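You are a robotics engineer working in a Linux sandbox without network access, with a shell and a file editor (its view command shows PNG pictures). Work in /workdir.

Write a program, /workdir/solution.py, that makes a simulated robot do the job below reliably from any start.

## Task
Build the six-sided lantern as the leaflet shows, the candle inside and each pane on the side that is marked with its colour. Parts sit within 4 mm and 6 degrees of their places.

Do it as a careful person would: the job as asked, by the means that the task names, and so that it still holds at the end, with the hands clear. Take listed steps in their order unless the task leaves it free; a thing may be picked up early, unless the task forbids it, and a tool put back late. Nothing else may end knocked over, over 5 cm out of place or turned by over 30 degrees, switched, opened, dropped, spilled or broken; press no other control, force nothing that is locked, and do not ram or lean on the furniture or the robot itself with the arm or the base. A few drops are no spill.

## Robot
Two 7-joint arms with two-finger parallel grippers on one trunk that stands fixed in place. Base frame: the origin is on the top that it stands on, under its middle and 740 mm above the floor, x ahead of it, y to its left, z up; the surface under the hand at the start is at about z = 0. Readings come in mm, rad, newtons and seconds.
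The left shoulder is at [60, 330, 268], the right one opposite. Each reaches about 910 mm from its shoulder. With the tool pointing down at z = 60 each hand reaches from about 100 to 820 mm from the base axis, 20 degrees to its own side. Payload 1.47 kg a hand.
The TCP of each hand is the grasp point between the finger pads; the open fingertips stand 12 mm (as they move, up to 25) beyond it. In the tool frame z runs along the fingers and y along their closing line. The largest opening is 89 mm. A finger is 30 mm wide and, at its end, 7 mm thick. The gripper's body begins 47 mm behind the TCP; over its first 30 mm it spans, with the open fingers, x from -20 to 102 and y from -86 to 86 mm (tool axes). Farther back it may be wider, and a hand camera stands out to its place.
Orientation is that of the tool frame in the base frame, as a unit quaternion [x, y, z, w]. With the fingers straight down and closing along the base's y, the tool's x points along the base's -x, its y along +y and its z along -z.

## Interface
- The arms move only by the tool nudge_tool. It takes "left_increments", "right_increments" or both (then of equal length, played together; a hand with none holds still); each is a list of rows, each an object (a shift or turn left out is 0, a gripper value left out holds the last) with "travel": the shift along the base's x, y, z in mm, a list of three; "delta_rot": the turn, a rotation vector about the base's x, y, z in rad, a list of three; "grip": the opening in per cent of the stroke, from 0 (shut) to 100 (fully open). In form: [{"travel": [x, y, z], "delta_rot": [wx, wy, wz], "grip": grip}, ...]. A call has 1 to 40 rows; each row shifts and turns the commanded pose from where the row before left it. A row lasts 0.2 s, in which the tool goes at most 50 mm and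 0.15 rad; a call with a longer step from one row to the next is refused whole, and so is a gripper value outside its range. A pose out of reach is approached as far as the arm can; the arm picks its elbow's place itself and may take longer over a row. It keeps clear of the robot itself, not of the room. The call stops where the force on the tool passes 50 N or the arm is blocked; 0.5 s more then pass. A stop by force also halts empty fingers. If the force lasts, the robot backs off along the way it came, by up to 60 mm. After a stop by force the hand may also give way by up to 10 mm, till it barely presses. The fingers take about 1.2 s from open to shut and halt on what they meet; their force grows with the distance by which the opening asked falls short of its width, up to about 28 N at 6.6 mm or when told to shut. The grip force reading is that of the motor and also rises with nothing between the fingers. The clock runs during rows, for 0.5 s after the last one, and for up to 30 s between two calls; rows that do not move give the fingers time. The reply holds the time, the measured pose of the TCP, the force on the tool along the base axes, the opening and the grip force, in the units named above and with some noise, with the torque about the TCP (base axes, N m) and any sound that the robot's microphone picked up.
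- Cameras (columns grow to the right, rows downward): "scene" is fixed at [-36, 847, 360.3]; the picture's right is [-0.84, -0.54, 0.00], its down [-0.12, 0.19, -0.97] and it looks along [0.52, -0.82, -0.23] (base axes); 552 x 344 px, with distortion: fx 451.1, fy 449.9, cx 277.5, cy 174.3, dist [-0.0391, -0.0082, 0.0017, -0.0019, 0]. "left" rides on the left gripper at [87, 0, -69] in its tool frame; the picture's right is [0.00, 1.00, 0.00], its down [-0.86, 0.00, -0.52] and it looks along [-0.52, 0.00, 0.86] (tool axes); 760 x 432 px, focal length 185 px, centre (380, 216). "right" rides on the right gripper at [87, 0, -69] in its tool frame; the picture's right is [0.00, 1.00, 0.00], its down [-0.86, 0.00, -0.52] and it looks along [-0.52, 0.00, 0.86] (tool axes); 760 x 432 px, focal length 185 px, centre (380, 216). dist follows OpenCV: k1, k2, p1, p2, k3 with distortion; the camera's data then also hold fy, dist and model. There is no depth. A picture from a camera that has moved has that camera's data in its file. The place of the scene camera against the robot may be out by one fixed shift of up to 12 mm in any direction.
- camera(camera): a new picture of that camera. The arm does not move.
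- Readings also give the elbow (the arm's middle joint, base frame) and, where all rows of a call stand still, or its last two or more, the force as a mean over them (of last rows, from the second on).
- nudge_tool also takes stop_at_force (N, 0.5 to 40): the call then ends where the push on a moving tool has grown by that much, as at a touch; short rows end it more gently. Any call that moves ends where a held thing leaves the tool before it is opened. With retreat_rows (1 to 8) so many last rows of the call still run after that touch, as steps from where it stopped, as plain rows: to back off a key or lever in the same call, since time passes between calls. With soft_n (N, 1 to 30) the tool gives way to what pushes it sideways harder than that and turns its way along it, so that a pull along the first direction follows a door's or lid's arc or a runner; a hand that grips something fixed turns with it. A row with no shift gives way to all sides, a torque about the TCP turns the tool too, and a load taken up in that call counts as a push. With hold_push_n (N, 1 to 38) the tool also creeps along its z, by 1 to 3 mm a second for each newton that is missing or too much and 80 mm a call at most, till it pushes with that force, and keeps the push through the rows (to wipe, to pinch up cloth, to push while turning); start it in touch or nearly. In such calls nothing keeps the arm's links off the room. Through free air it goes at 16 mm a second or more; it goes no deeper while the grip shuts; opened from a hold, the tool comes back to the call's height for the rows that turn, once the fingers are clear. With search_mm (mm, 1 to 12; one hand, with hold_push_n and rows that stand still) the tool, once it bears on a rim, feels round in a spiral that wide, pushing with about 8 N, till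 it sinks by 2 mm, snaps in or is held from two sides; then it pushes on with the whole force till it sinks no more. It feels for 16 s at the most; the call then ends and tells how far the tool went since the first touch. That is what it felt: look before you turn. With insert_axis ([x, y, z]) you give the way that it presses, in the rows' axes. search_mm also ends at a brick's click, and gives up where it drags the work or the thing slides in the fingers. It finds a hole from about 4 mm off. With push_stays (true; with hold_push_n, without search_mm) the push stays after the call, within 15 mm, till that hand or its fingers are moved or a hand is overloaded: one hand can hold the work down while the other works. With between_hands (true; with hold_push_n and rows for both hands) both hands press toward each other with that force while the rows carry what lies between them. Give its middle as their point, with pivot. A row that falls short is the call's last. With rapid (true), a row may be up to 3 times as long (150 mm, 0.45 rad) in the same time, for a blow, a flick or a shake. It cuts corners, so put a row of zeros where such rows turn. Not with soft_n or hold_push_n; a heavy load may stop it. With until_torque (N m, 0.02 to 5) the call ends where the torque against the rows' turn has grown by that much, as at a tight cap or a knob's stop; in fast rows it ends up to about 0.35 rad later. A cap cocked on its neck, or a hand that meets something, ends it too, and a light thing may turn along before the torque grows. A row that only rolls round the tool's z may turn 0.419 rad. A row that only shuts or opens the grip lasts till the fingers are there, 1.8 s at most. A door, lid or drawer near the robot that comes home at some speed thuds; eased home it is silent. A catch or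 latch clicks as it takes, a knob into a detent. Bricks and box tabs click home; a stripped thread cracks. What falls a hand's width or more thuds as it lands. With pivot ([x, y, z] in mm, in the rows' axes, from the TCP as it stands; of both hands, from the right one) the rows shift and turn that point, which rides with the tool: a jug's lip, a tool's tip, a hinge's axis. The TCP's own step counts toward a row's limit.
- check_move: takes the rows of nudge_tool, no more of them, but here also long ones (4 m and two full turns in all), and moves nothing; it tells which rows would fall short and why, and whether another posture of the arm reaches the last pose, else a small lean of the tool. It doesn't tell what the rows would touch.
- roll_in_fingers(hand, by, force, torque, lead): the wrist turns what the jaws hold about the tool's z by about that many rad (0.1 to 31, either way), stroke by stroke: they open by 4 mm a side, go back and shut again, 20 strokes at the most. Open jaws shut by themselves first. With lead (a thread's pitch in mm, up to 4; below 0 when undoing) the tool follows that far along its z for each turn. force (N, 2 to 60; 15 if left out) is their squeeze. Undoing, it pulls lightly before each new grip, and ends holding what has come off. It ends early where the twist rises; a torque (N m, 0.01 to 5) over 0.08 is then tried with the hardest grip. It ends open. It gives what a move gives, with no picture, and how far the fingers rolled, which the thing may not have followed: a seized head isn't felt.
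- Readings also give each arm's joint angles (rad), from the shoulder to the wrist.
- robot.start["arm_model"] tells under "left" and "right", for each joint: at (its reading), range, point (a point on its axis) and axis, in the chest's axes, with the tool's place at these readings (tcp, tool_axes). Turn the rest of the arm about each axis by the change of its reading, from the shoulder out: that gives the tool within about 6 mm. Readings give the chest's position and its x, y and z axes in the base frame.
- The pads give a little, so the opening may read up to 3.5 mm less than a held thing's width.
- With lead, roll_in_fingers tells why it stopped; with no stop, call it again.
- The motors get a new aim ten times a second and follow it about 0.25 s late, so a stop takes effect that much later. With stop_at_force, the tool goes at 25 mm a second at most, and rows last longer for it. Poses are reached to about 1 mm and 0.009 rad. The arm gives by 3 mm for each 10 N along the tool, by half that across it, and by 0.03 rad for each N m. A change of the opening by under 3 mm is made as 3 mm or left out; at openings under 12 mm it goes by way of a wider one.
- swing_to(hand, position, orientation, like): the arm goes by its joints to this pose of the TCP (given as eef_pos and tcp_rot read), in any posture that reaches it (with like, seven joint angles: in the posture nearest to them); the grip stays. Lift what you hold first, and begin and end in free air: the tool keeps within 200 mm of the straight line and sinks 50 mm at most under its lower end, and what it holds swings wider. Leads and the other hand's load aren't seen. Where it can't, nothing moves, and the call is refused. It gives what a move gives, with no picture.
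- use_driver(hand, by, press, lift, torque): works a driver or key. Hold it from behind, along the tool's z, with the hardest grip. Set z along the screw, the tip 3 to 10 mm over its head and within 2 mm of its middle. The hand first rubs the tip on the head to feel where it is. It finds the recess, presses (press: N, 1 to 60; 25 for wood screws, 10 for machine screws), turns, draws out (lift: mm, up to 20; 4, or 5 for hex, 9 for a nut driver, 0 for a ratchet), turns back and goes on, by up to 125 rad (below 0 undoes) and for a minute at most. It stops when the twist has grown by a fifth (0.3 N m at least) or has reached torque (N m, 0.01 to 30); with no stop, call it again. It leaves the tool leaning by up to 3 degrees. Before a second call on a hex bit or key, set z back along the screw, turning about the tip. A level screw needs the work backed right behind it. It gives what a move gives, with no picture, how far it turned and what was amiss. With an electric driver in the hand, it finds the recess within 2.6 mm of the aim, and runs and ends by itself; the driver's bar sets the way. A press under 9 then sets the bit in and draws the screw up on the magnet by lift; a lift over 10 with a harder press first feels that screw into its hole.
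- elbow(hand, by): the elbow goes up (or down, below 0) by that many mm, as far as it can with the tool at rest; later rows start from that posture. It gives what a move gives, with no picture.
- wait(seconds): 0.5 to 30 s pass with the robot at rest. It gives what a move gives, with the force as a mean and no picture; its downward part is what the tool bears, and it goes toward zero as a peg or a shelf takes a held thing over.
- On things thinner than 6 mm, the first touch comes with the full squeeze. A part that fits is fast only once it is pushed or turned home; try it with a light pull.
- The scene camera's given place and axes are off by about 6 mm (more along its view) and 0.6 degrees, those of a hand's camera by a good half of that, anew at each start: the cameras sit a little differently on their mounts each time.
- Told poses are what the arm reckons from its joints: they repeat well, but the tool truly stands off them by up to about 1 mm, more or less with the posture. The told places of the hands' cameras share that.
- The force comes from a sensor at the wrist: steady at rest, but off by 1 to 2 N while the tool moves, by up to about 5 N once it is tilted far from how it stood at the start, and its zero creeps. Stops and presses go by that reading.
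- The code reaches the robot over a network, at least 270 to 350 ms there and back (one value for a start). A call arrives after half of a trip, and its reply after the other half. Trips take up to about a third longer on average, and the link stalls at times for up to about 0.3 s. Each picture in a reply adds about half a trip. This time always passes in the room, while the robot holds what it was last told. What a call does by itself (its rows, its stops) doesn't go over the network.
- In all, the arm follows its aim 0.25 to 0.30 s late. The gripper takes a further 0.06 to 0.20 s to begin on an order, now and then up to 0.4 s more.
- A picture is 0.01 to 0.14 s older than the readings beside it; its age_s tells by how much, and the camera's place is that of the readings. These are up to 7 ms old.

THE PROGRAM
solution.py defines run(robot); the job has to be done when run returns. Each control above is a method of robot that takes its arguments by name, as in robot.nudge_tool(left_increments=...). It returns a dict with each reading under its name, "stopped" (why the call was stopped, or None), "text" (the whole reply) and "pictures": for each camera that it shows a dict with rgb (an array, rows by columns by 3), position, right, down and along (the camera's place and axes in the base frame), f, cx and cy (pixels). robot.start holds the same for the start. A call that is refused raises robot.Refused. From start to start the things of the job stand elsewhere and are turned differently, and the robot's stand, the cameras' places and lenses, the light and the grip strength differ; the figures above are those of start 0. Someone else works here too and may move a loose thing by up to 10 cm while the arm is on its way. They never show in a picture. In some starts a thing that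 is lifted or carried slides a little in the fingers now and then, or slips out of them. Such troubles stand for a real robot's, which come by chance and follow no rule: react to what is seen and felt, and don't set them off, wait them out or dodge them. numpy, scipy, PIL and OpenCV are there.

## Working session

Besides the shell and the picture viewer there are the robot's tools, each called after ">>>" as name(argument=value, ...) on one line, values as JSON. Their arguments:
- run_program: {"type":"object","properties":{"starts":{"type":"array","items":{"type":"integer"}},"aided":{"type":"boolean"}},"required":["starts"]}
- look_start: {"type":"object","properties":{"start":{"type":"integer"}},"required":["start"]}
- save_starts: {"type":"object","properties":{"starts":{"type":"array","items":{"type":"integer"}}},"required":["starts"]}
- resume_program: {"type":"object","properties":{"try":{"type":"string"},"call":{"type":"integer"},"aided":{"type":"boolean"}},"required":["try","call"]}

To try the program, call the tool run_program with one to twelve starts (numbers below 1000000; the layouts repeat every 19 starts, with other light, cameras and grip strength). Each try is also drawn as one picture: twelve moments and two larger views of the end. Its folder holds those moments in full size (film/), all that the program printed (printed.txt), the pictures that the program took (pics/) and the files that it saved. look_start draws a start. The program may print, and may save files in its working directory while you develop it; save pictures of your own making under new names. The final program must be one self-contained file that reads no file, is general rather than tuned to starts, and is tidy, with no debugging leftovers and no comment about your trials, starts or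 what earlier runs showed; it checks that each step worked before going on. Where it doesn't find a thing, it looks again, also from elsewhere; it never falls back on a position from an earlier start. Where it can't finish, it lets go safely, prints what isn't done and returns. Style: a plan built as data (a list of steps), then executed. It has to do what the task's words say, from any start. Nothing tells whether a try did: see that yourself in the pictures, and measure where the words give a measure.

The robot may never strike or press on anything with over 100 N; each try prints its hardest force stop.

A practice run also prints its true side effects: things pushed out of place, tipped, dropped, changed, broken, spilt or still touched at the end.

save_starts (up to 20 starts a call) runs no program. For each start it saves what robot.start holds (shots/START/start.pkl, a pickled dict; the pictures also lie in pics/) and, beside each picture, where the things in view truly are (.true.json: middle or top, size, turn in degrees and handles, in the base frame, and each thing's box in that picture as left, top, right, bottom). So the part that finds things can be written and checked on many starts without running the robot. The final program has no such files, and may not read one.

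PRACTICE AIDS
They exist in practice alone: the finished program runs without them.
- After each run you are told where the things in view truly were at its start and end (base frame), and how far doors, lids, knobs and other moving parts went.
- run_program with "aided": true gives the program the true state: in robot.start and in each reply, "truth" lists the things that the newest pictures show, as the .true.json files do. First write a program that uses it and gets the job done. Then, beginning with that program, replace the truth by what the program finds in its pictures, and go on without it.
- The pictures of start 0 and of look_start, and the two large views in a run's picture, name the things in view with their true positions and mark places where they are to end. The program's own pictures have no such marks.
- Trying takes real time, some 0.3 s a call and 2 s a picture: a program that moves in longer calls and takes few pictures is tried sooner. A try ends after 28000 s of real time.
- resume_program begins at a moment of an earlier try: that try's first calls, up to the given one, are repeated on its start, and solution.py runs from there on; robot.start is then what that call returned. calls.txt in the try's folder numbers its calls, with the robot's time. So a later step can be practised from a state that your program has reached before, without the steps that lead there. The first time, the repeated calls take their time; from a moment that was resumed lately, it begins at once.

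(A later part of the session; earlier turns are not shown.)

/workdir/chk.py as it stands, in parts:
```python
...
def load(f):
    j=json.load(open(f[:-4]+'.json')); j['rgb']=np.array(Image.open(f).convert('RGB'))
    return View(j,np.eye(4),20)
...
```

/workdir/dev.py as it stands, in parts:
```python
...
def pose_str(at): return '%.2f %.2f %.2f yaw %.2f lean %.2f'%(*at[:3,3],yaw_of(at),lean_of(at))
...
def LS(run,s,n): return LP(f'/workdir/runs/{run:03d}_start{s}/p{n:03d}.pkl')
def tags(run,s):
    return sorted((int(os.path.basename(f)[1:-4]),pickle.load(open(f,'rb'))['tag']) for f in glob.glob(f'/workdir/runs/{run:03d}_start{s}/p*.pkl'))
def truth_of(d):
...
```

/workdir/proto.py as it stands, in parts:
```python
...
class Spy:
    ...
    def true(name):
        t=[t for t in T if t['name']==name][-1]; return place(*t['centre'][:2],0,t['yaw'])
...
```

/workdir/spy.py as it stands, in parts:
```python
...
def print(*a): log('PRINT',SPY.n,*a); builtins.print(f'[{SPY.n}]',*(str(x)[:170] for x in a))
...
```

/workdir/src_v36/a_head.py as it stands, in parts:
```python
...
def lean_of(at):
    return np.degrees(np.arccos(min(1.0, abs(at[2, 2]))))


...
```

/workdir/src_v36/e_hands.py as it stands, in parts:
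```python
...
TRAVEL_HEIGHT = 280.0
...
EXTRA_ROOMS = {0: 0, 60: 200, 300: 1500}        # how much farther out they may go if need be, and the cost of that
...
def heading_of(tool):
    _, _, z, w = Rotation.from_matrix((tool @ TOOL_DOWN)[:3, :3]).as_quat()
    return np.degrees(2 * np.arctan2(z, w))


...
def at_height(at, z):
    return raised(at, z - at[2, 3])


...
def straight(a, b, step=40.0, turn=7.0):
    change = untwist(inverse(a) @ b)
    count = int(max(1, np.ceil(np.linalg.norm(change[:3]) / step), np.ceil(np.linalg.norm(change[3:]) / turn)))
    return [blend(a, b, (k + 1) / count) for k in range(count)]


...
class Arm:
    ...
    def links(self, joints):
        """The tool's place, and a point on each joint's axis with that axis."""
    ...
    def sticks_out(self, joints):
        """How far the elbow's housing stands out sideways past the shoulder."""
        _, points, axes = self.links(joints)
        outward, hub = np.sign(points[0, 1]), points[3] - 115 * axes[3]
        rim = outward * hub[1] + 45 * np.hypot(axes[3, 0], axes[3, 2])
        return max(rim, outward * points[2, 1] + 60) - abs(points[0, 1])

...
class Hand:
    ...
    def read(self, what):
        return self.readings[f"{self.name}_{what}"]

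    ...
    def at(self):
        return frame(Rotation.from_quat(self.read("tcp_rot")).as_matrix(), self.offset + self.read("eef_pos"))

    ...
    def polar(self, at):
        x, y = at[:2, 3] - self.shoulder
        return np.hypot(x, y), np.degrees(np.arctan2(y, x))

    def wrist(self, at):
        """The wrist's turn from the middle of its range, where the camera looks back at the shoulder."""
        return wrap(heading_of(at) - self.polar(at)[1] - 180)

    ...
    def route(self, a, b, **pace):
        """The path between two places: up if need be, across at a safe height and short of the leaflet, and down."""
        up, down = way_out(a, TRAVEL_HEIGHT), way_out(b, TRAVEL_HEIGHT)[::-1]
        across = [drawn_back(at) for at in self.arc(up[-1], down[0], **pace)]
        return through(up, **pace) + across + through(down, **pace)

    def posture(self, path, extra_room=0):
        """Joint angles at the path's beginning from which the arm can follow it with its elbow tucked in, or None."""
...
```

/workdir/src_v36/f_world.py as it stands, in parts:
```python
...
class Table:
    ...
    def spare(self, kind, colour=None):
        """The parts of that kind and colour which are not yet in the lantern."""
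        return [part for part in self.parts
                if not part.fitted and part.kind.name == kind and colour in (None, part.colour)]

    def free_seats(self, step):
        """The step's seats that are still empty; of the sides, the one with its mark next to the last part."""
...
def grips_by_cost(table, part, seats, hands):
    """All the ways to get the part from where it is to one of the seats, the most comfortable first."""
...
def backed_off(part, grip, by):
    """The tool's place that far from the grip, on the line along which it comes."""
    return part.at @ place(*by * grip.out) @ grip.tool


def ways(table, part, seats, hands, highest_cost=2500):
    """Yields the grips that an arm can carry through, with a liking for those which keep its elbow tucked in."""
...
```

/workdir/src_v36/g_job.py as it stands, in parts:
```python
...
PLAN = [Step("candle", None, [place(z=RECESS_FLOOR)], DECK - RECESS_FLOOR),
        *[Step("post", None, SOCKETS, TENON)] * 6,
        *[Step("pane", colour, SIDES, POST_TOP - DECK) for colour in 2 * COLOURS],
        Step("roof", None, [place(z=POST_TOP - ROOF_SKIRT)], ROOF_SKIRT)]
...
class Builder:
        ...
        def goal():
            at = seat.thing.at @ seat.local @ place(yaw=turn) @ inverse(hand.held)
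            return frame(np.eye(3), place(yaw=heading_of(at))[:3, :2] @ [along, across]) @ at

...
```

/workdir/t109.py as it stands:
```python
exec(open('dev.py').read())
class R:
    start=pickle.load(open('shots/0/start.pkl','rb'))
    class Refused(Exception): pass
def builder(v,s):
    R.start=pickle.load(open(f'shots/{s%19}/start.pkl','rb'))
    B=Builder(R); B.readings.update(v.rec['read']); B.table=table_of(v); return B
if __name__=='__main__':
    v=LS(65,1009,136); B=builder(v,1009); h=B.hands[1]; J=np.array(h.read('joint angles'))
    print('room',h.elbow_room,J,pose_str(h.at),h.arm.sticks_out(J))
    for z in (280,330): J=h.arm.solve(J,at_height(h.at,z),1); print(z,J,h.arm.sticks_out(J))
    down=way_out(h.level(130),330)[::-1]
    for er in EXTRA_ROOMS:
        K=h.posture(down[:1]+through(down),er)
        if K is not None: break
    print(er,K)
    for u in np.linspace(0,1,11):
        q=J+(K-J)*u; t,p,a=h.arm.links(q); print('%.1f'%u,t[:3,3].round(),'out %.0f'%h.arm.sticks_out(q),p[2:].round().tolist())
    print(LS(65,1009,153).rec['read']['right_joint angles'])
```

```bash
cd /workdir && cat src/g_job.py
```

```text
# ---------------------------------------------------------------- the job

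# The leaflet's steps: which part goes in, its possible places on the plinth, and how far it sinks in there.
Step = namedtuple("Step", "kind colour seats depth")
PLAN = [Step("candle", None, [place(z=RECESS_FLOOR)], DECK - RECESS_FLOOR),
        *[Step("post", None, SOCKETS, TENON)] * 6,
        *[Step("pane", colour, SIDES, POST_TOP - DECK) for colour in 2 * COLOURS],
        Step("roof", None, [place(z=POST_TOP - ROOF_SKIRT)], ROOF_SKIRT)]
MOVES, PATIENCE = 30, 3000  # the most moves and seconds that are spent on one step

# Where the hands go to look over the table: x, y, z and heading. The further rounds serve if something is missing.
LOOK_OUTS = [[(460, -260, 330, 190), (450, 180, 330, 180), (420, 450, 330, 200), (450, -50, 330, 180)],
             [(300, -200, 300, 150), (330, 300, 300, 240), (480, 330, 300, 120), (330, 60, 300, 200)],
             [(450, -150, 300, 260), (450, 80, 300, 100), (300, 450, 300, 150), (280, -50, 300, 230)]]
PASSING_LOOKS = [(50, 110), (110, 0), (0, 0)]                                # the wrist's turn and the way aside
CALIBRATION_LOOKS = [(100, 280), (100, 170), (0, 170), (-100, 170)]         # the wrist's turn and the height


class Builder:
    def __init__(self, robot):
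        self.readings = dict(robot.start)
        self.hands = Hand(robot, "left", self.readings), Hand(robot, "right", self.readings)
        self.table = Table()

    def other(self, hand):
        return self.hands[hand is self.hands[0]]

    def make_room(self, hand, path):
        """Takes the other hand out of the way of this one's path, unless it is holding a part out."""
        other = self.other(hand)
        aside = np.clip(260 + max(other.side * at[1, 3] for at in path), 0, 460)
        if other.side * other.at[1, 3] < aside - 15 and not other.part:
            other.swing([other.aside(max(aside, 330))])

    def bring(self, hand, path, joints=None):
        """Swings an empty hand to the beginning of a path."""
        self.make_room(hand, path)
        hand.swing(path, joints)

    def look_over(self, look_outs):
        """Views from these places, each with the hand that took it."""
        views = []
        for x, y, z, heading in look_outs:
            hand = self.hands[y < 0]
            self.bring(hand, [tool_at([x, y, z], heading)])
            views.append((hand, hand.look()))
        return views

    def look_round(self, spot):
        """Views of a spot from three sides, as far as the nearer hand gets there."""
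        spot = place(spot[0, 3], np.clip(spot[1, 3], *self.table.span))
        hand, views = min(self.hands, key=lambda hand: abs(hand.polar(spot)[0] - 380)), []
        for wrist in (100, 0, -100):
            try:
                self.bring(hand, [hand.looking_at(spot, wrist, TRAVEL_HEIGHT)])
                views.append(hand.look())
            except Trouble:
                continue
        return views

    def survey(self):
        """Finds the kit, calibrates both cameras on the plinth, and reads the colours."""
        table, seen, calibrated = self.table, [], False
        for look_outs in LOOK_OUTS:
            seen += self.look_over(look_outs)
            if not calibrated:
                found = table.search([view for _, view in seen], table.plinth, calibrated=False)
                if not found:
                    continue
                table.plinth.at, calibrated = at_height(found.at, 0), True
                seen += [(hand, view) for hand in self.hands[::-1] for view in self.calibrate(hand)]
                for hand, view in seen:
                    view.mount = hand.mount
            views = [view for _, view in seen]
            for thing in table.things:
                if thing.at is None:
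                    found = table.search(views, thing)
                    thing.at = found and found.at
            if all(thing.at is not None for thing in table.things) and table.read_colours(views):
                for view in views:
                    table.read_grooves(view)
                return
        missing = [thing.name for thing in table.things if thing.at is None]
        raise Trouble(f"not found: {', '.join(missing)}" if missing else "the colours cannot be told apart")

    def calibrate(self, hand):
        """Works out how the hand's camera sits on its mount from views round the plinth, and returns these."""
        plinth = self.table.plinth
        for _ in range(3):
            self.bring(hand, [hand.looking_at(plinth.at, *look) for look in CALIBRATION_LOOKS])
            sightings = []
            for look in CALIBRATION_LOOKS:
                hand.follow(hand.arc(hand.at, hand.looking_at(plinth.at, *look)))
                view = hand.look()
                found = self.table.search([view], plinth, near=True, calibrated=False)
                if found:
                    plinth.at = at_height(found.at, 0)
                    sightings.append((view, found.at))
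            found = len(sightings) > 2 and fit_mount(sightings, plinth.body)
            if found and found.share > 0.7:
                hand.mount, plinth.at = sightings[0][0].mount, found.at
                return [view for view, _ in sightings]
        raise Trouble(f"the {hand.name} camera gives no clear view of the plinth")

    def watch(self, hand, thing, wary=True):
        """Takes a look that brings the held part's place and the thing's up to date, and tells whether all is well.

        If either has moved much, the hand leaves its place to find out how.
        """
        view = hand.look()
        if hand.part and hand.has_slid(view, self.table.shape()) and wary:
            self.inspect(hand)
            return False
        load = Shape().add(hand.part.kind.shape, hand.held) if hand.part else Shape()
        if thing and not self.table.track(view, thing, load):
            self.find_again(hand, thing)
            return False
        if not hand.part:
            self.table.read_grooves(view)
        return True

    def find_again(self, hand, thing):
        """Looks for a thing that is no longer where it was, from above and from both sides."""
        hand.rise()
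        above, views = hand.at, []
        for aside in (0, 110, -110):
            try:
                hand.travel(place(y=hand.side * aside) @ above)
            except Trouble:
                continue
            views.append(hand.look())
            found = self.table.search(views, thing, near=True)
            if found:
                thing.at = found.at
                return
        raise Trouble(f"the {thing.name} is out of sight")

    def inspect(self, hand):
        """Shows the held part to the other hand's camera, which sees from the side how it sits between the pads."""
        other, part = self.other(hand), hand.part
        spot = MEETING + [0, hand.side * 55, 60]
        hand.travel(place(*spot, 180 - heading_of(hand.at)) @ frame(hand.at[:3, :3], np.zeros(3)))
        path = [other.aside()] + other.arc(other.aside(), other.level(130))
        other.swing(path)
        other.follow(path)
        views = [hand.look(), other.look()]
        other.withdraw()
        if not hand.holds():
            raise Trouble("it slipped out of the fingers")
        held = fit_from_two_sides(views, part, inverse(hand.grasp.tool))
        if held is not None:
            seemed = fit_in_hand(views[0], part, held, self.table.shape())
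            hand.hold(held, held if seemed is None else seemed)

    def approach(self, options):
        """Brings a hand to the beginning of the first of these ways that is open, and returns that way."""
        for way in islice(options, 20):
            with suppress(Trouble):
                self.bring(way.hand, way.path, way.joints)
                if way.hand.can_follow(way.path):
                    return way
        raise NoWay("no hand gets at it")

    def close_in(self, way):
        """Goes to the part and closes on it, unless a closer look calls for another way; tells whether it did."""
        hand, part, grip, planned = way.hand, way.part, way.grip, way.part.at
        for back in (max(200 - (planned @ grip.tool)[2, 3], 75) if lean_of(planned) < 15 else 75, 50):
            hand.glide(backed_off(part, grip, back), grip.opening)
            if part.thing is not self.table.ground:
                if not self.watch(hand, part.thing):
                    return False
            elif not self.table.track_stray(hand.look(), part):
                raise Trouble("it is not where it was seen")
            if abs(untwist(inverse(planned) @ part.at)).max() > 15:
                hand.rise()
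                return False
        hand.settle(backed_off(part, grip, 45), within=1.0)
        if not hand.close_on(backed_off(part, grip, 0), part.at[:3, :3] @ grip.out, grip):
            raise Trouble("the fingers did not get hold of it")
        return True

    def take(self, way):
        """Picks the part up, out of the other hand if that has it; tells whether it did."""
        hand, part, grip = way.hand, way.part, way.grip
        try:
            if not self.close_in(way):
                return False
        except Trouble:
            part.missed_at.append(backed_off(part, grip, 0))
            raise
        miss, out = (inverse(hand.at) @ backed_off(part, grip, 0))[:3, 3], part.at[:3, :3] @ grip.out
        hand.part, part.in_doubt, part.searches = part, True, 0
        hand.hold(place(miss[0], 0, miss[2]) @ inverse(grip.tool))
        part.move_to(None)
        if self.other(hand).part:
            self.other(hand).let_go()
            self.other(hand).withdraw()
        stopped = hand.shift(25 * out, 5)
        if stopped:
            raise Trouble(stopped)
        hand.rise(step=15)
        return True

    def pass_over(self, giver, seats):
        """Holds a part upright that was picked up lying, and takes it by its top with the other hand.

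        Returns the way on: to one of the seats if that is easy, or else back to the part's holder.
        """
        taker, part, table = self.other(giver), giver.part, self.table
        self.make_room(giver, [giver.level(0)])
        giver.travel(giver.level(130))
        giver.glide(giver.level(0))
        spot, views = giver.at @ giver.held, [giver.look()]
        looks = [place(y=taker.side * aside) @ taker.looking_at(spot, wrist, MEETING[2] + 190)
                 for wrist, aside in PASSING_LOOKS]
        self.bring(taker, looks)
        for look in looks:
            taker.follow(taker.arc(taker.at, look))
            views.append(taker.look())
        held = fit_from_two_sides(views, part, giver.held) if giver.holds() else None
        if held is None:
            raise Trouble("it is not seen in the fingers")
        giver.hold(held)
        at, table.ground.body = views[0].tool @ held, views[0].gripper
        with suppress(NoWay):
            table.note_stray(part, views, end_for_end(at, PANE_HEIGHT) if part.colour and at[2, 2] < 0 else at)
            for _ in range(3):
                options = chain(ways(table, part, seats, self.hands, 700), ways(table, part, [part.home], self.hands))
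                way = self.approach(way for way in options if way.seat)
                if self.take(way):
                    table.ground.body = Shape()
                    return way
        raise Trouble("the other hand cannot take it")

    def offer(self, hand, seat, along, across, turn):
        """One try to push the held part into its seat, a little off the place that is seen; tells if it went in."""
        hides_seat = hand.part.kind.name == "roof"

        def goal():
            at = seat.thing.at @ seat.local @ place(yaw=turn) @ inverse(hand.held)
            return frame(np.eye(3), place(yaw=heading_of(at))[:3, :2] @ [along, across]) @ at

        def stand_point():
            radius = hand.polar(goal())[0]
            about_shoulder = place(*hand.shoulder, yaw=hand.side * np.degrees(120 * hides_seat / radius))
            return at_height(about_shoulder @ inverse(place(*hand.shoulder)) @ goal(), TRAVEL_HEIGHT)

        for wary in (True, True, False, False):
            hand.travel(stand_point())
            if not self.watch(hand, seat.thing, wary):
                continue
            hand.travel(at_height(goal(), TRAVEL_HEIGHT))
            if not hand.lower(raised(goal(), seat.depth + 10), 25):
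                self.inspect(hand)
            elif self.watch(hand, None if hides_seat else seat.thing, wary):
                break
        else:
            raise Trouble("it cannot be lined up with its place")
        hand.settle(raised(goal(), seat.depth + 10))
        near_enough = np.clip(seat.depth / 3, 4, 7)
        short = hand.push_home(goal(), seat.depth)
        if short is not None and near_enough < short < seat.depth - 5:
            short = hand.push_home(goal(), seat.depth)
        if not hand.holds():
            raise Trouble("it slipped out of the fingers")
        if short is not None and short < near_enough:
            return True
        hand.shift([0, 0, max(10, goal()[2, 3] + seat.depth + 10 - hand.at[2, 3])], 4)
        return False

    def put(self, hand, seat):
        """Puts the held part into a seat and lets go of it. Between the rounds of tries it is inspected."""
        part = hand.part
        for count, offsets in enumerate(part.kind.tries if seat.thing is self.table.plinth else part.kind.tries[:2]):
            if count:
                self.inspect(hand)
            if any(self.offer(hand, seat, *offset) for offset in offsets):
                hand.let_go()
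                part.move_to(seat.thing, seat.local)
                hand.shift([0, 0, 60], 10)
                return
        raise Trouble("it does not go into its place")

    def confirm(self, hand, part):
        """Looks at a part that has been let go of, from up to three sides, till it is seen to sit in its place."""
        spot, heading, inward = hand.at[:3, 3], heading_of(hand.at), -np.sign(hand.wrist(hand.at))
        for turn in (60, 100, 140):
            hand.travel(tool_at(spot, heading + inward * turn))
            view = hand.look()
            if self.table.track(view, part.thing, Shape()) and self.table.sits([view], part):
                part.fitted = True
                return
        raise Trouble("it is not seen to sit in its place")

    def lay_down(self, hand):
        """Sets the held part down on the table where it has most room."""
        for goal in islice(clear_places(self.table, hand, self.hands), 0, 100, 10):
            with suppress(Trouble):
                self.make_room(hand, [goal])
                hand.travel(raised(goal, 50))
                hand.part.laid_at.append(goal)
                break
        if hand.holds():
            hand.feel_down(hand.at[2, 3], 4, 4)
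        hand.let_go()

    def free_hands(self):
        """Leaves both hands empty, upright and above the kit. A held part goes back to its holder if it can."""
        self.table.ground.body = Shape()
        for hand in sorted(self.hands, key=lambda hand: hand.part is not None):
            if hand.part:
                hand.part.move_to(None)
            if hand.part and hand.holds() and not hand.grasp.across:
                with suppress(Trouble):
                    self.make_room(hand, [hand.part.home.thing.at])
                    self.put(hand, hand.part.home)
            if hand.part and hand.holds():
                self.lay_down(hand)
            elif hand.part:
                hand.let_go()
            hand.withdraw()
            hand.rise(step=15)

    def look_for(self, part, seats):
        """Finds out where a part is after a mishap: back in its holder, in one of its seats, or astray."""
        self.free_hands()
        spot = part.left_at = part.middle if part.thing else part.left_at
        seats = [part.home] + [seat for seat in seats if gap(spot, seat.thing.at @ seat.local) < 40]
        views = self.look_round(spot)
        if not (views and self.table.find_seated(views, part, seats)):
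            for look_outs, least_worth in zip(LOOK_OUTS, (1.0, 0.9, 0.8)):
                views += [view for _, view in self.look_over(look_outs)]
                if self.table.find_seated(views, part, seats) or self.table.find_stray(views, part, seats, least_worth):
                    break
        part.in_doubt, part.searches = False, part.searches + 1

    def fetch(self, part, seats):
        """Takes a part to one of the seats, or at least out of a tight spot."""
        way = self.approach(ways(self.table, part, seats, self.hands))
        if self.take(way):
            way = self.pass_over(way.hand, seats) if way.grip.purpose == "pass" else way
            if way.seat:
                self.put(way.hand, way.seat)
            if part.thing is self.table.plinth:
                self.confirm(way.hand, part)

    def shove(self, part):
        """Shoves a stray part gently with shut fingers to where it has more room."""
        way = self.approach(shoves(self.table, part, self.hands))
        hand, start, end = way.hand, way.path[1], way.path[-2]
        part.in_doubt, part.searches = True, 0
        part.missed_at.append(start)
        hand.glide(at_height(start, 170), opening=0)
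        hand.settle(at_height(start, 165), within=1.0)
        if hand.feel_down(hand.at[2, 3] - start[2, 3] + 3, 4, 4):
            hand.shift([0, 0, 1], 1)
        if hand.at[2, 3] > start[2, 3] + 8:
            raise Trouble("the fingers do not get down beside it")
        along = end[:3, 3] - start[:3, 3]
        hand.feel(along, 4, 4)
        hand.shift(-6 * unit(along), 3)

    def moves(self, part, step, turn):
        """Yields what may be done next with a part, each with its rank.

        The steps take their turns, but a part gone astray comes first. If it is hemmed in on its holder, the others
        there do. It is shoved if there is no grip for it, or if grips keep failing.
        """
        seats, astray = self.table.free_seats(step), part.thing is self.table.ground
        if part.in_doubt or part.searches < 3 and (astray or not part.thing):
            yield (-1 if part.in_doubt else 4,), part, partial(self.look_for, part, seats)
        if part.thing:
            nearness = min(hand.polar(part.at)[0] for hand in self.hands)
            yield (0 if astray else 2, turn, part.failures, nearness), part, partial(self.fetch, part, seats)
        if astray and part.kind.lying_grips:
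            hemmed_in, often_missed = gap(part.middle, part.home.thing.at) < 80, len(part.missed_at) % 3 == 2
            yield (3 if hemmed_in else -0.5 if often_missed else 1,), part, partial(self.shove, part)

    def make_move(self, moves):
        """Makes the best of the moves for which there is a way, and returns the part that it concerned."""
        for _, part, act in sorted(moves, key=lambda move: move[0]):
            try:
                act()
            except NoWay:
                continue
            except Trouble as trouble:
                print(f"{name_of(part.colour, part.kind.name)}: {trouble}")
                part.in_doubt = True
            return part
        raise Trouble("no hand gets at the next part")

    def advance(self, steps):
        """Works at these steps till one is done, and returns it."""
        step_of = {part: step for step in steps[::-1] for part in self.table.spare(step.kind, step.colour)}
        deadline = self.readings["time_s"] + PATIENCE
        for _ in range(MOVES):
            part = self.make_move(move for part, step in step_of.items()
                                  for move in self.moves(part, step, steps.index(step)))
            if part.fitted:
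                return step_of[part]
            if self.readings["time_s"] > deadline:
                break
            part.failures += 1
        raise Trouble(f"no {steps[0].kind} can be got into its place")

    def stand_clear(self):
        """Lets go of what is still held, and takes both hands up and aside."""
        for act in (self.free_hands, *(partial(hand.swing, [hand.aside()]) for hand in self.hands)):
            try:
                act()
            except (Trouble, self.hands[0].robot.Refused) as trouble:
                print(trouble)


def name_of(colour, kind):
    return f"{colour} {kind}" if colour else kind


def run(robot):
    builder, to_do = Builder(robot), list(PLAN)
    try:
        builder.survey()
        while to_do:
            to_do.remove(builder.advance([step for step in to_do if step.kind == to_do[0].kind]))
    except (Trouble, robot.Refused) as trouble:
        print(f"Stopped: {trouble}.")
    builder.stand_clear()
    left = ", ".join(name_of(step.colour, step.kind) for step in to_do)
    print(f"Not done: {left}." if to_do else "The lantern is built.")
```

```bash
cd /workdir && cat runs/070_start1013/printed.txt | head -40 | cut -c1-260; cat > t110.py <<'E'
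exec(open('t109.py').read().split("if __name__")[0])
print(tags(70,1013))
n=tags(70,1013)[-1][0]
v=LS(70,1013,n); print(v.rec['state']['things'])
E
python t110.py; cat src/spy.py 2>/dev/null | head -5; cat spy.py | head -80
```

```text
[32] CHECK left hand would fall short: row 5, 6 (row 5: the arm would meet the robot's body; short by 56.0 mm and 0.0 rad; another posture of the arm reaches the last pose)
[32] NO WAY ways
[32] Stopped: no hand gets at the next part.
[34] Not done: candle, post, post, post, post, post, post, blue pane, green pane, orange pane, blue pane, green pane, orange pane, roof.
time 81.6 cpu 18
[(3, 'look_over<survey'), (5, 'look_over<survey'), (7, 'look_over<survey'), (9, 'look_over<survey'), (12, 'calibrate<survey'), (14, 'calibrate<survey'), (16, 'calibrate<survey'), (18, 'calibrate<survey'), (23, 'calibrate<survey'), (25, 'calibrate<survey'), (27, 'calibrate<survey'), (29, 'calibrate<survey')]
[array([[  0.59,  -0.8 ,   0.  , 407.46],
       [  0.8 ,   0.59,   0.  , -69.8 ],
       [  0.  ,   0.  ,   1.  ,   0.  ],
       [  0.  ,   0.  ,   0.  ,   1.  ]]), None, None, None, None]


# ======== development wrapper
import pickle,builtins,time,inspect,traceback
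def log(*a):
    with open('log.txt','a') as f: builtins.print(*a,file=f)
def print(*a): log('PRINT',SPY.n,*a); builtins.print(f'[{SPY.n}]',*(str(x)[:170] for x in a))
def ps(at): return 'None' if at is None else '%.1f %.1f %.1f y%.1f l%.1f'%(*at[:3,3],yaw_of(at),lean_of(at))
def callers(): return '<'.join(f.function for f in inspect.stack(0)[2:9] if f.function not in('call','w','look','<genexpr>','<listcomp>','run','run0','carry_out','ap','advance','make_move','send','<module>'))
class Spy:
    def __init__(s,robot): s.r=robot; s.start=robot.start; s.Refused=robot.Refused; s.n=0; s.last=robot.start; s.truth=None; s.B=None
    def __getattr__(s,name):
        def call(**kw):
            try: r=getattr(s.r,name)(**kw)
            except s.Refused as e: log('   REFUSED',name,callers(),str(e)[:300],{k:np.round(v,2) for k,v in kw.items() if k in('position','like')}); raise
            s.n+=1
            if name=='camera':
                hn=kw['camera']; h=s.B.hands[hn=='right']; T=s.B.table; s.truth=r.get('truth')
                state=dict(things=[t.at for t in T.things],parts=[(p.kind.name,p.colour,p.thing and (T.things+[T.ground]).index(p.thing),p.local,p.fitted) for p in T.parts],marks=T.marks,part=h.part and T.parts.index(h.part),as_taken=h.known,held=h.held)
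                pickle.dump(dict(p=dict(r['pictures'][hn]),hand=hn,read={k:v for k,v in s.last.items() if k not in('pictures','text','truth')},truth=r.get('truth'),tag=callers(),mount=h.mount,state=state),open(f'p{s.n:03d}.pkl','wb'))
            elif name=='check_move':
                if 'fall short' in r['text']: print('CHECK',r['text'][:200])
            else:
                s.last=r
                if r['stopped'] and 'as was asked' not in r['stopped']: print('stopped',callers(),r['stopped'][:70],r['left_eef_pos' if 'left hand' in r['stopped'] else 'right_eef_pos'])
                if 'out of reach' in r['text']: print('REACH',callers(),[l for l in r['text'].split('\n') if 'out of reach' in l][0][50:])
                if 'sound' in r['text'] or 'heard' in r['text']: print('SOUND',[l for l in r['text'].split('\n') if 'sound' in l or 'heard' in l])
                if 'leant' in r['text']: print('LEANT',callers())
            return r
        return call
def spy(owner,name,text):
    f=getattr(owner,name) if owner else globals()[name]
    def w(*a,**k):
        r=f(*a,**k); t=text(r,*a,**k)
        if t: log(f'[{SPY.n} {SPY.last["time_s"]:.0f}s]',t)
        return r
    setattr(owner,name,w) if owner else globals().__setitem__(name,w)
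LASTFIT=[None]
spy(None,'fit',lambda r,*a,**k:LASTFIT.__setitem__(0,r))
spy(Table,'track',lambda r,T,v,th,load:(r or print('LOST',th.name,'%.2f'%LASTFIT[0].share,LASTFIT[0].count,callers())) and f'  track {th.name} {ps(th.at)} s{LASTFIT[0].share:.2f} n{LASTFIT[0].count}')
spy(Table,'search',lambda r,T,v,th,**k:f'search {th.name} {k} {r and ps(r.at)} {r and round(r.share,2)}')
spy(Table,'locate',lambda r,T,v,p,g:f'  locate {p.kind.name} {untwist(inverse(g[0])@r.at).round(1)} s{r.share:.2f} n{r.count}')
spy(Builder,'calibrate',lambda r,B,h:f'calib {h.name} {untwist(h.mount).round(2)} s{LASTFIT[0].share:.2f}')
ap0=Builder.approach
def ap(B,o):
    try: r=ap0(B,o)
    except NoWay: print('NO WAY',o.__name__); raise
    if r.grip and r.part.thing is B.table.ground: print('WAY',r.grip.purpose,r.hand.name,'cost %.0f lean %.0f'%(r.grip.cost,lean_of(r.part.at@r.grip.tool)))
    return r
Builder.approach=ap
spy(Builder,'approach',lambda r,B,o:(f'{name_of(r.part.colour,r.part.kind.name).upper()} {r.hand.name} turn {heading_of(r.grip.tool):.0f} lean {lean_of(r.grip.tool):.0f} r {r.hand.polar(r.path[0])[0]:.0f} wrist {r.hand.wrist(r.path[0]):.0f} {r.hand.wrist(r.path[-1]):.0f} cost {r.grip.cost}' if r.grip else print('SHOVE',r.hand.name,r.path[1][:3,3].round(),r.path[-2][:3,3].round())))
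spy(Hand,'swing',lambda r,h,*a:'travel' in callers() and print('REPOSTURE',h.name,callers()))
MID=dict(post=62,pane=54,candle=34,roof=51); KEY=dict(post='post',pane='pane',candle='votive',roof='roof')
def versus(part,at):
    c=apply(at,[0,0,MID[part.kind.name]]); T=[t for t in SPY.truth or [] if t['name'].endswith(KEY[part.kind.name])]
    if not T: return f'{c.round()} lean {lean_of(at):.0f} yaw {yaw_of(at):.0f}'
    t=min(T,key=lambda t:np.linalg.norm(c-t['centre']))
    return f"{c.round()} err {(c-t['centre']).round(1)} lean {lean_of(at):.1f}/{t['tilt']} yaw {yaw_of(at):.0f}/{t['yaw']:.0f}"
spy(None,'fit_from_two_sides',lambda r,V,p,h:print('TWO SIDES',p.kind.name,'s%.2f'%LASTFIT[0].share,None if r is None else f'{untwist(inverse(h)@r).round(1)} {versus(p,V[0].tool@r)}'))
spy(Table,'track_stray',lambda r,T,v,p:f'  stray {r} s{LASTFIT[0].share:.2f} n{LASTFIT[0].count} {versus(p,p.at)}')
spy(Hand,'close_on',lambda r,h,g,o,gr:f'  close {r} opening {h.read("opening")} miss {untwist(inverse(g)@h.at).round(1)} force {h.read("ft_force")}')
spy(None,'fit_in_hand',lambda r,v,p,h,o:'  in hand '+('None' if r is None else f'{untwist(inverse(h)@r).round(1)} s{LASTFIT[0].share:.2f}'))
spy(Hand,'push_home',lambda r,h,g,d:((r is None or r>np.clip(d/3,4,7)) and print(f'JAM {h.part.kind.name} {r and round(r,1)}')) or f'  short {r and round(r,1)} miss {untwist(inverse(g)@h.at).round(1)}')
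spy(Table,'sits',lambda r,T,v,p:None if r else 'NOT SITTING' if 'look_for' in callers() else print('NOT SITTING',p.kind.name))
spy(Hand,'look',lambda r,h:None)
def strays():
    out=[]
    for t in SPY.truth or []:
        if t['name'].split()[-1] in('post','pane','votive','roof') and (t['tilt']>4): out.append((t['name'],t['centre'],t['yaw'],t['tilt']))
    return out
spy(Builder,'look_for',lambda r,B,p,*a:print('FOUND',p.thing and (p.thing.name,versus(p,p.at)),'' if p.thing else strays()))
run0=globals().get("run0",run)
def run(robot):
    global SPY
    np.set_printoptions(precision=2,suppress=True,linewidth=200)
    SPY=Spy(robot); init=Builder.__init__
    def w(B,r): init(B,r); SPY.B=B
    Builder.__init__=w
    try: run0(SPY)
    finally: Builder.__init__=init
```

```bash
cd /workdir && export OMP_NUM_THREADS=1 && cat > t110.py <<'E'
exec(open('t109.py').read().split("if __name__")[0])
v=LS(70,1013,29); B=builder(v,1013); T=B.table
tr=truth_of('runs/070_start1013')
for th,k in zip(T.things,('plinth','roof','posts','panes','candle')): th.at=tr[k]; print(k,pose_str(th.at))
part=T.spare('candle')[0]; seats=T.free_seats(PLAN[0])
opts=grips_by_cost(T,part,seats,B.hands)
print(len(opts))
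for c,h,g,s,e in opts[:25]: print('%.0f'%c,h.name,'turn %.0f lean %.0f'%(heading_of(part.at@g.tool),lean_of(g.tool)),'wrist %.0f %.0f'%(h.wrist(part.at@g.tool),h.wrist(e)),'r %.0f'%h.polar(part.at)[0], g.cost)
W=list(ways(T,part,seats,B.hands))
print(len(W))
for w in W: print(w.hand.name,heading_of(w.path[0]),lean_of(w.path[0]),w.joints,[p[:3,3].round() for p in w.path[:7]])
E
python t110.py; python - <<'E'
import pickle
r=pickle.load(open('/workdir/shots/6/start.pkl','rb'))
print(r['arm_model']['left'])
E
```

```text
plinth 409.00 -71.00 0.00 yaw 174.00 lean 0.00
roof 567.00 307.00 0.00 yaw -74.00 lean 0.00
posts 322.00 214.00 0.00 yaw -82.00 lean 0.00
panes 297.00 -271.00 0.00 yaw -113.00 lean 0.00
candle 118.00 237.00 0.00 yaw 164.00 lean 0.00
133
376 left turn 134 lean 10 wrist 12 13 r 110 25
382 left turn 119 lean 10 wrist -3 -2 r 110 25
399 left turn 104 lean 10 wrist -18 -17 r 110 25
431 left turn 119 lean 20 wrist -3 -2 r 110 60
459 left turn 134 lean 20 wrist 12 13 r 110 60
462 left turn 104 lean 20 wrist -18 -17 r 110 60
466 left turn 149 lean 20 wrist 27 -17 r 110 60
535 left turn 119 lean 30 wrist -3 -2 r 110 110
537 left turn 134 lean 30 wrist 12 13 r 110 110
539 left turn 104 lean 30 wrist -18 -17 r 110 110
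548 left turn 119 lean 0 wrist -3 -2 r 110 0
601 left turn 119 lean 36 wrist -3 -2 r 110 170
603 left turn 134 lean 36 wrist 12 13 r 110 170
607 left turn 89 lean 20 wrist -33 13 r 110 60
617 left turn 149 lean 30 wrist 27 -17 r 110 110
619 left turn 104 lean 36 wrist -18 -17 r 110 170
643 left turn 134 lean 0 wrist 12 13 r 110 0
664 left turn 149 lean 10 wrist 27 -17 r 110 25
757 left turn 164 lean 20 wrist 42 -2 r 110 60
773 left turn 149 lean 36 wrist 27 -17 r 110 170
798 left turn 89 lean 30 wrist -33 13 r 110 110
805 left turn 74 lean 30 wrist -48 -2 r 110 110
869 left turn 179 lean 30 wrist 57 13 r 110 110
890 left turn 89 lean 36 wrist -33 13 r 110 170
901 left turn 164 lean 30 wrist 42 -2 r 110 110
2
left 149.0 29.999999999999964 [ 0.58 -0.87  0.12  2.56  0.14  1.97  0.11] [array([118., 237., 280.]), array([118., 237., 226.]), array([118., 237., 171.]), array([118., 237., 117.]), array([118., 237.,  42.]), array([118., 237., 117.]), array([118., 237., 280.])]
left 104.00000000000001 29.999999999999964 [ 1.07 -0.86  0.08  2.56 -0.05  1.95 -0.23] [array([118., 237., 280.]), array([118., 237., 226.]), array([118., 237., 171.]), array([118., 237., 117.]), array([118., 237.,  42.]), array([118., 237., 117.]), array([118., 237., 280.])]
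{'at': [1.05296, -0.33196, -0.36268, 2.0169, -0.11781, 1.43676, -2.41833], 'range': [[-3.05433, 3.05433], [-2.02458, 2.05949], [-3.05433, 3.05433], [-0.05236, 3.15905], [-3.05433, 3.05433], [-1.65806, 3.10669], [-3.05433, 3.05433]], 'point': [[60.0, 330.0, 0.0], [60.0, 330.0, 0.0], [12.7, 413.0, 277.0], [51.9, 381.9, 293.0], [319.8, 157.0, 323.8], [319.8, 157.0, 323.8], [376.8, 106.6, 226.9]], 'axis': [[0.0, 0.0, -1.0], [0.8689, 0.495, 0.0], [0.1614, -0.2832, -0.9454], [0.6464, 0.7542, -0.1156], [-0.7424, 0.6566, 0.1329], [0.6626, 0.749, 0.0008], [-0.0011, -0.0001, 1.0]], 'slides': [False, False, False, False, False, False, False], 'tcp': [377.0, 106.7, 77.1], 'tool_axes': [[-1.0, 0.001, -0.0011], [0.001, 1.0, 0.0001], [0.0011, 0.0001, -1.0]]}
```

>>> look_start(start=1013)

```text
time_s: 0.0
left_eef_pos: [383.5, 79.0, 346.3]
left_tcp_rot: [0.0, 1.0, 0.0, 0.0]
left_ft_force: [0.0, 0.0, 0.0]
left_moment: [0.0, 0.0, 0.0]
left_opening: 88.9
left_gripper_force: 0.1
left_joint angles: [0.695, -0.234, -0.03, 1.948, -0.007, 1.428, -2.477]
left_elbow: [48.1, 342.1, 565.0]
right_eef_pos: [474.1, -397.1, 242.3]
right_tcp_rot: [0.0, 1.0, 0.0, 0.0]
right_ft_force: [0.0, 0.0, 0.0]
right_moment: [0.0, 0.0, 0.0]
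right_opening: 88.9
right_gripper_force: 0.1
right_joint angles: [-1.049, -0.264, 0.82, 2.183, 0.211, 1.148, 2.808]
right_elbow: [72.9, -275.0, 560.0]
chest position: [0.1, -0.1, 268.0]
chest axes: [[1.0, 0.0, 0.0], [0.0, 1.0, 0.0], [0.0, 0.0, 1.0]]
pictures: runs/071_start1013/pics/000_scene.png, runs/071_start1013/pics/000_right.png, runs/071_start1013/pics/000_left.png
```

View /workdir/runs/071_start1013/pics/000_scene.png

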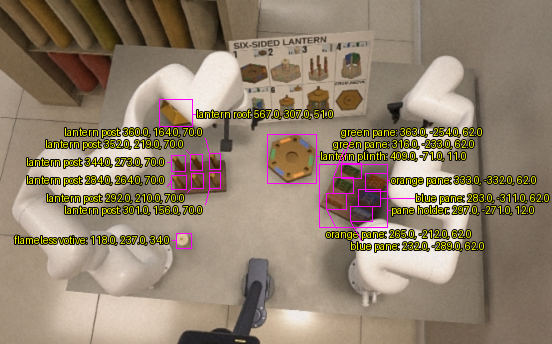

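```bash
cd /workdir && python - <<'E'
import json,glob
for s in range(19):
    T={}
    for f in glob.glob(f'shots/{s}/**/*.true.json',recursive=True):
        j=json.load(open(f))
        for t in (j if isinstance(j,list) else j.get('things',j)):
            T[t['name']]=t
    g=lambda n:(T[n].get('centre') or T[n].get('middle'))[:2] if n in T else None
    print(s,{k:g(k) for k in ('flameless votive','lantern roof','lantern plinth','post holder','pane holder')})
E
grep -h -i "votive" runs/069_start139/*.txt | head; ls runs/069_start139 | head -20
```

```text
0 {'flameless votive': [222.0, 70.0], 'lantern roof': [539.0, 352.0], 'lantern plinth': [448.0, 64.0], 'post holder': [247.0, 247.0], 'pane holder': None}
1 {'flameless votive': [359.0, 79.0], 'lantern roof': [427.0, 453.0], 'lantern plinth': [226.0, 97.0], 'post holder': None, 'pane holder': [381.0, -165.0]}
2 {'flameless votive': [419.0, 41.0], 'lantern roof': [476.0, 462.0], 'lantern plinth': [276.0, 156.0], 'post holder': None, 'pane holder': None}
3 {'flameless votive': [260.0, -4.0], 'lantern roof': [457.0, 353.0], 'lantern plinth': [429.0, -2.0], 'post holder': None, 'pane holder': [381.0, -253.0]}
4 {'flameless votive': [202.0, 139.0], 'lantern roof': [450.0, 224.0], 'lantern plinth': [349.0, 17.0], 'post holder': [315.0, 265.0], 'pane holder': None}
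5 {'flameless votive': [138.0, 134.0], 'lantern roof': [451.0, 418.0], 'lantern plinth': [319.0, 146.0], 'post holder': None, 'pane holder': None}
6 {'flameless votive': [118.0, 237.0], 'lantern roof': [567.0, 306.0], 'lantern plinth': [409.0, -72.0], 'post holder': None, 'pane holder': [297.0, -271.0]}
7 {'flameless votive': [249.0, 34.0], 'lantern roof': [508.0, 258.0], 'lantern plinth': [416.0, -73.0], 'post holder': [315.0, 186.0], 'pane holder': None}
8 {'flameless votive': [178.0, 163.0], 'lantern roof': [428.0, 441.0], 'lantern plinth': [350.0, 128.0], 'post holder': None, 'pane holder': None}
9 {'flameless votive': [307.0, -58.0], 'lantern roof': [457.0, 312.0], 'lantern plinth': [408.0, 76.0], 'post holder': None, 'pane holder': None}
10 {'flameless votive': [214.0, -41.0], 'lantern roof': [415.0, 375.0], 'lantern plinth': [368.0, 31.0], 'post holder': None, 'pane holder': None}
11 {'flameless votive': [405.0, 43.0], 'lantern roof': [535.0, 220.0], 'lantern plinth': [206.0, -37.0], 'post holder': [326.0, 193.0], 'pane holder': None}
12 {'flameless votive': [200.0, 47.0], 'lantern roof': [593.0, 288.0], 'lantern plinth': [347.0, 21.0], 'post holder': None, 'pane holder': [324.0, -205.0]}
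13 {'flameless votive': [215.0, -73.0], 'lantern roof': [448.0, 380.0], 'lantern plinth': [367.0, 56.0], 'post holder': None, 'pane holder': [362.0, -171.0]}
14 {'flameless votive': [427.0, -94.0], 'lantern roof': [532.0, 325.0], 'lantern plinth': [260.0, -1.0], 'post holder': None, 'pane holder': None}
15 {'flameless votive': [389.0, 9.0], 'lantern roof': [520.0, 326.0], 'lantern plinth': [200.0, -16.0], 'post holder': None, 'pane holder': None}
16 {'flameless votive': [459.0, 84.0], 'lantern roof': [506.0, 301.0], 'lantern plinth': [290.0, 22.0], 'post holder': [286.0, 245.0], 'pane holder': None}
17 {'flameless votive': [221.0, 164.0], 'lantern roof': [493.0, 341.0], 'lantern plinth': [366.0, 42.0], 'post holder': None, 'pane holder': [405.0, -171.0]}
18 {'flameless votive': [348.0, 46.0], 'lantern roof': [582.0, 303.0], 'lantern plinth': [177.0, -45.0], 'post holder': None, 'pane holder': [442.0, -213.0]}
calls.txt
film
film.png
pics
printed.txt
solution.py
```

```bash
cd /workdir && export OMP_NUM_THREADS=1 && cat > t110.py <<'E'
exec(open('t109.py').read().split("if __name__")[0])
v=LS(70,1013,29); B=builder(v,1013); T=B.table
tr=truth_of('runs/070_start1013')
for th,k in zip(T.things,('plinth','roof','posts','panes','candle')): th.at=tr[k]
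part=T.spare('candle')[0]; seats=T.free_seats(PLAN[0])
opts=grips_by_cost(T,part,seats,B.hands)
def raw(arm,joints,goal):
    for _ in range(60):
        tool, points, axes = arm.links(joints)
        miss = np.r_[(goal[:3, 3] - tool[:3, 3]) / 1000, cv2.Rodrigues(goal[:3, :3] @ tool[:3, :3].T)[0].ravel()]
        if np.linalg.norm(miss) < 0.001: return joints,points
        step = np.linalg.pinv(np.vstack([np.cross(axes, tool[:3, 3] - points).T / 1000, axes.T])) @ miss
        joints = joints + step / max(1, abs(step).max() / 0.2)
    return None,None
for c,hand,grip,seat,end in opts[:14]:
    near = backed_off(part, grip, 75)
    over = at_height(near, max(TRAVEL_HEIGHT, near[2, 3] + 30))
    path = [over] + straight(over, near, 60) + [backed_off(part, grip, 0), near, over]
    print('%.0f'%c,'turn %.0f lean %.0f'%(heading_of(part.at@grip.tool),lean_of(grip.tool)),grip.tool[:3,2], [hand.posture(path,e) is not None for e in EXTRA_ROOMS],[hand.posture(path+hand.route(over,end,step=70,turn=25),e) is not None for e in EXTRA_ROOMS])
    azimuth, wrist = np.radians([hand.polar(path[0])[1], hand.wrist(path[0])])
    J = np.array([-hand.side * azimuth , 0, 0, 1.9, 0, 1.25, hand.side * wrist])
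    for k,g in enumerate(path[:5]):
        J,P=raw(hand.arm,J,g)
        if J is None: break
        if k in(0,4): print('    ',J,P[3].round(),P[5].round(),'out %.0f'%hand.arm.sticks_out(J))
E
python t110.py; for d in runs/*_start{6,25,44,63,82,101,120,139}; do [ -f $d/log.txt ] && echo $d && grep -h "CANDLE" $d/log.txt; grep CHECK $d/printed.txt 2>/dev/null| cut -c1-150; done; sed -n 28,40p runs/069_start139/calls.txt
```

```text
376 turn 134 lean 10 [ 0.15 -0.09 -0.98] [False, False, False] [False, False, False]
     [ 1.   -1.21 -0.02  2.67  0.01  1.85  0.19] [-77. 545. 421.] [107. 269. 536.] out 290
     [ 0.97 -1.16 -0.05  3.35 -0.02  1.12  0.16] [-77. 535. 434.] [106. 268. 298.] out 282
382 turn 119 lean 10 [ 0.12 -0.12 -0.98] [False, False, False] [False, False, False]
     [ 1.02 -1.2   0.01  2.67 -0.    1.85 -0.05] [-74. 546. 422.] [ 99. 263. 536.] out 293
     [ 1.02 -1.15  0.01  3.34  0.    1.12 -0.04] [-68. 539. 437.] [100. 263. 298.] out 288
399 turn 104 lean 10 [ 0.09 -0.15 -0.98] [False, False, False] [False, False, False]
     [ 1.03 -1.21  0.03  2.67 -0.02  1.85 -0.29] [-72. 549. 420.] [ 90. 260. 535.] out 296
     [ 1.07 -1.17  0.07  3.35  0.03  1.13 -0.25] [-63. 547. 431.] [ 93. 261. 298.] out 297
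431 turn 119 lean 20 [ 0.24 -0.24 -0.94] [False, False, False] [False, False, False]
     [ 1.02 -1.02  0.01  2.61 -0.01  1.9  -0.04] [-57. 518. 467.] [122. 224. 538.] out 272
     [ 1.02 -0.68  0.02  3.18  0.    0.99 -0.03] [-16. 452. 528.] [122. 224. 300.] out 218
459 turn 134 lean 20 [ 0.3  -0.17 -0.94] [False, False, False] [False, False, False]
     [ 0.99 -1.02 -0.04  2.61  0.02  1.9   0.17] [-61. 517. 465.] [137. 236. 537.] out 269
     [ 0.98 -0.69 -0.08  3.19 -0.01  0.99  0.13] [-18. 454. 527.] [135. 234. 300.] out 215
462 turn 104 lean 20 [ 0.17 -0.3  -0.94] [False, False, False] [False, False, False]
     [ 1.05 -1.03  0.06  2.61 -0.03  1.9  -0.26] [-54. 523. 464.] [103. 218. 537.] out 278
     [ 1.06 -0.7   0.11  3.19  0.01  0.99 -0.2 ] [-18. 457. 525.] [107. 219. 299.] out 225
466 turn 149 lean 20 [ 0.33 -0.09 -0.94] [False, False, False] [False, False, False]
     [ 0.95 -1.05 -0.09  2.62  0.05  1.89  0.39] [-68. 519. 459.] [148. 252. 535.] out 267
     [ 0.93 -0.73 -0.17  3.2  -0.02  0.99  0.3 ] [-25. 461. 521.] [143. 248. 299.] out 217
535 turn 119 lean 30 [ 0.35 -0.35 -0.87] [True, True, True] [False, False, False]
     [ 1.02 -0.84  0.01  2.55 -0.01  1.95 -0.04] [-36. 486. 503.] [144. 185. 532.] out 246
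     [ 1.02 -0.39  0.02  3.04 -0.01  1.02 -0.02] [ 26. 383. 559.] [145. 186. 294.] out 155
537 turn 134 lean 30 [ 0.43 -0.25 -0.87] [True, True, True] [False, False, False]
     [ 0.98 -0.85 -0.06  2.55  0.03  1.95  0.15] [-41. 485. 501.] [167. 203. 531.] out 242
     [ 0.99 -0.4  -0.09  3.04  0.02  1.01  0.09] [ 28. 387. 558.] [163. 200. 293.] out 155
539 turn 104 lean 30 [ 0.25 -0.43 -0.87] [True, True, True] [False, False, True]
     [ 1.07 -0.86  0.08  2.56 -0.05  1.95 -0.23] [-34. 491. 499.] [116. 175. 530.] out 254
     [ 1.05 -0.41  0.13  3.05 -0.03  1.01 -0.14] [ 20. 386. 557.] [122. 178. 293.] out 161
548 turn 119 lean 0 [ 0.  0. -1.] [False, False, False] [False, False, False]
     [ 1.01 -1.4  -0.    2.73 -0.    1.82 -0.05] [-88. 568. 368.] [ 78. 302. 527.] out 305
601 turn 119 lean 36 [ 0.42 -0.42 -0.81] [True, True, True] [False, False, False]
     [ 1.02 -0.74  0.02  2.52 -0.01  1.99 -0.03] [-23. 464. 520.] [156. 163. 524.] out 228
     [ 1.02 -0.25  0.02  2.96 -0.01  1.06 -0.02] [ 48. 347. 565.] [158. 163. 286.] out 121
603 turn 134 lean 36 [ 0.51 -0.29 -0.81] [True, True, True] [False, False, False]
     [ 0.97 -0.74 -0.06  2.52  0.04  1.99  0.14] [-28. 464. 519.] [184. 184. 524.] out 224
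     [ 0.99 -0.25 -0.09  2.96  0.04  1.06  0.07] [ 51. 352. 565.] [180. 180. 286.] out 121
607 turn 89 lean 20 [ 0.09 -0.33 -0.94] [False, False, False] [False, False, False]
     [ 1.08 -1.06  0.11  2.62 -0.06  1.89 -0.48] [-53. 531. 456.] [ 83. 217. 535.] out 286
     [ 1.11 -0.75  0.21  3.21  0.03  1.   -0.37] [-22. 470. 518.] [ 90. 220. 298.] out 238
runs/014_start6
CANDLE
runs/015_start6
CANDLE
runs/023_start6
[194 370s] CANDLE left turn 120 lean 30 r 108 wrist -2 -17
runs/025_start6
[31 73s] CANDLE left turn 105 lean 30 r 106 wrist -17 -17 cost 110
runs/028_start6
runs/029_start6
[31 70s] CANDLE left turn 150 lean 30 r 107 wrist 29 -17 cost 110
[49 102s] CANDLE left turn 150 lean 30 r 109 wrist 28 -17 cost 110
[67 133s] CANDLE left turn 150 lean 30 r 109 wrist 28 -17 cost 110
[85 166s] CANDLE left turn 150 lean 30 r 109 wrist 28 -17 cost 110
[103 197s] CANDLE left turn 150 lean 30 r 109 wrist 28 -17 cost 110
[121 229s] CANDLE left turn 150 lean 30 r 109 wrist 28 -17 cost 110
[139 260s] CANDLE left turn 150 lean 30 r 109 wrist 28 -17 cost 110
[157 293s] CANDLE left turn 150 lean 30 r 109 wrist 28 -17 cost 110
[175 325s] CANDLE left turn 150 lean 30 r 109 wrist 28 -17 cost 110
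[193 356s] CANDLE left turn 150 lean 30 r 109 wrist 28 -17 cost 110
[211 388s] CANDLE left turn 150 lean 30 r 109 wrist 28 -17 cost 110
[229 420s] CANDLE left turn 150 lean 30 r 109 wrist 28 -17 cost 110
[247 451s] CANDLE left turn 150 lean 30 r 109 wrist 28 -17 cost 110
[265 484s] CANDLE left turn 150 lean 30 r 109 wrist 28 -17 cost 110
[283 515s] CANDLE left turn 150 lean 30 r 109 wrist 28 -17 cost 110
runs/022_start25
[29 67s] CANDLE left turn 105 lean 30 r 107 wrist -18 -17
runs/034_start44
[32 73s] CANDLE left turn 120 lean 30 r 106 wrist -2 -17 cost 110
runs/062_start120
[31 73s] CANDLE left turn 105 lean 30 r 103 wrist -15 13 cost 110
28 59.6 s camera
29 69.7 s nudge_tool
30 72.7 s swing_to
31 73.0 s check_move
32 75.9 s swing_to
33 76.3 s check_move
34 78.4 s nudge_tool
35 78.8 s camera
36 81.3 s nudge_tool
37 81.6 s camera
38 83.4 s nudge_tool
39 86.3 s nudge_tool
40 87.8 s nudge_tool
```

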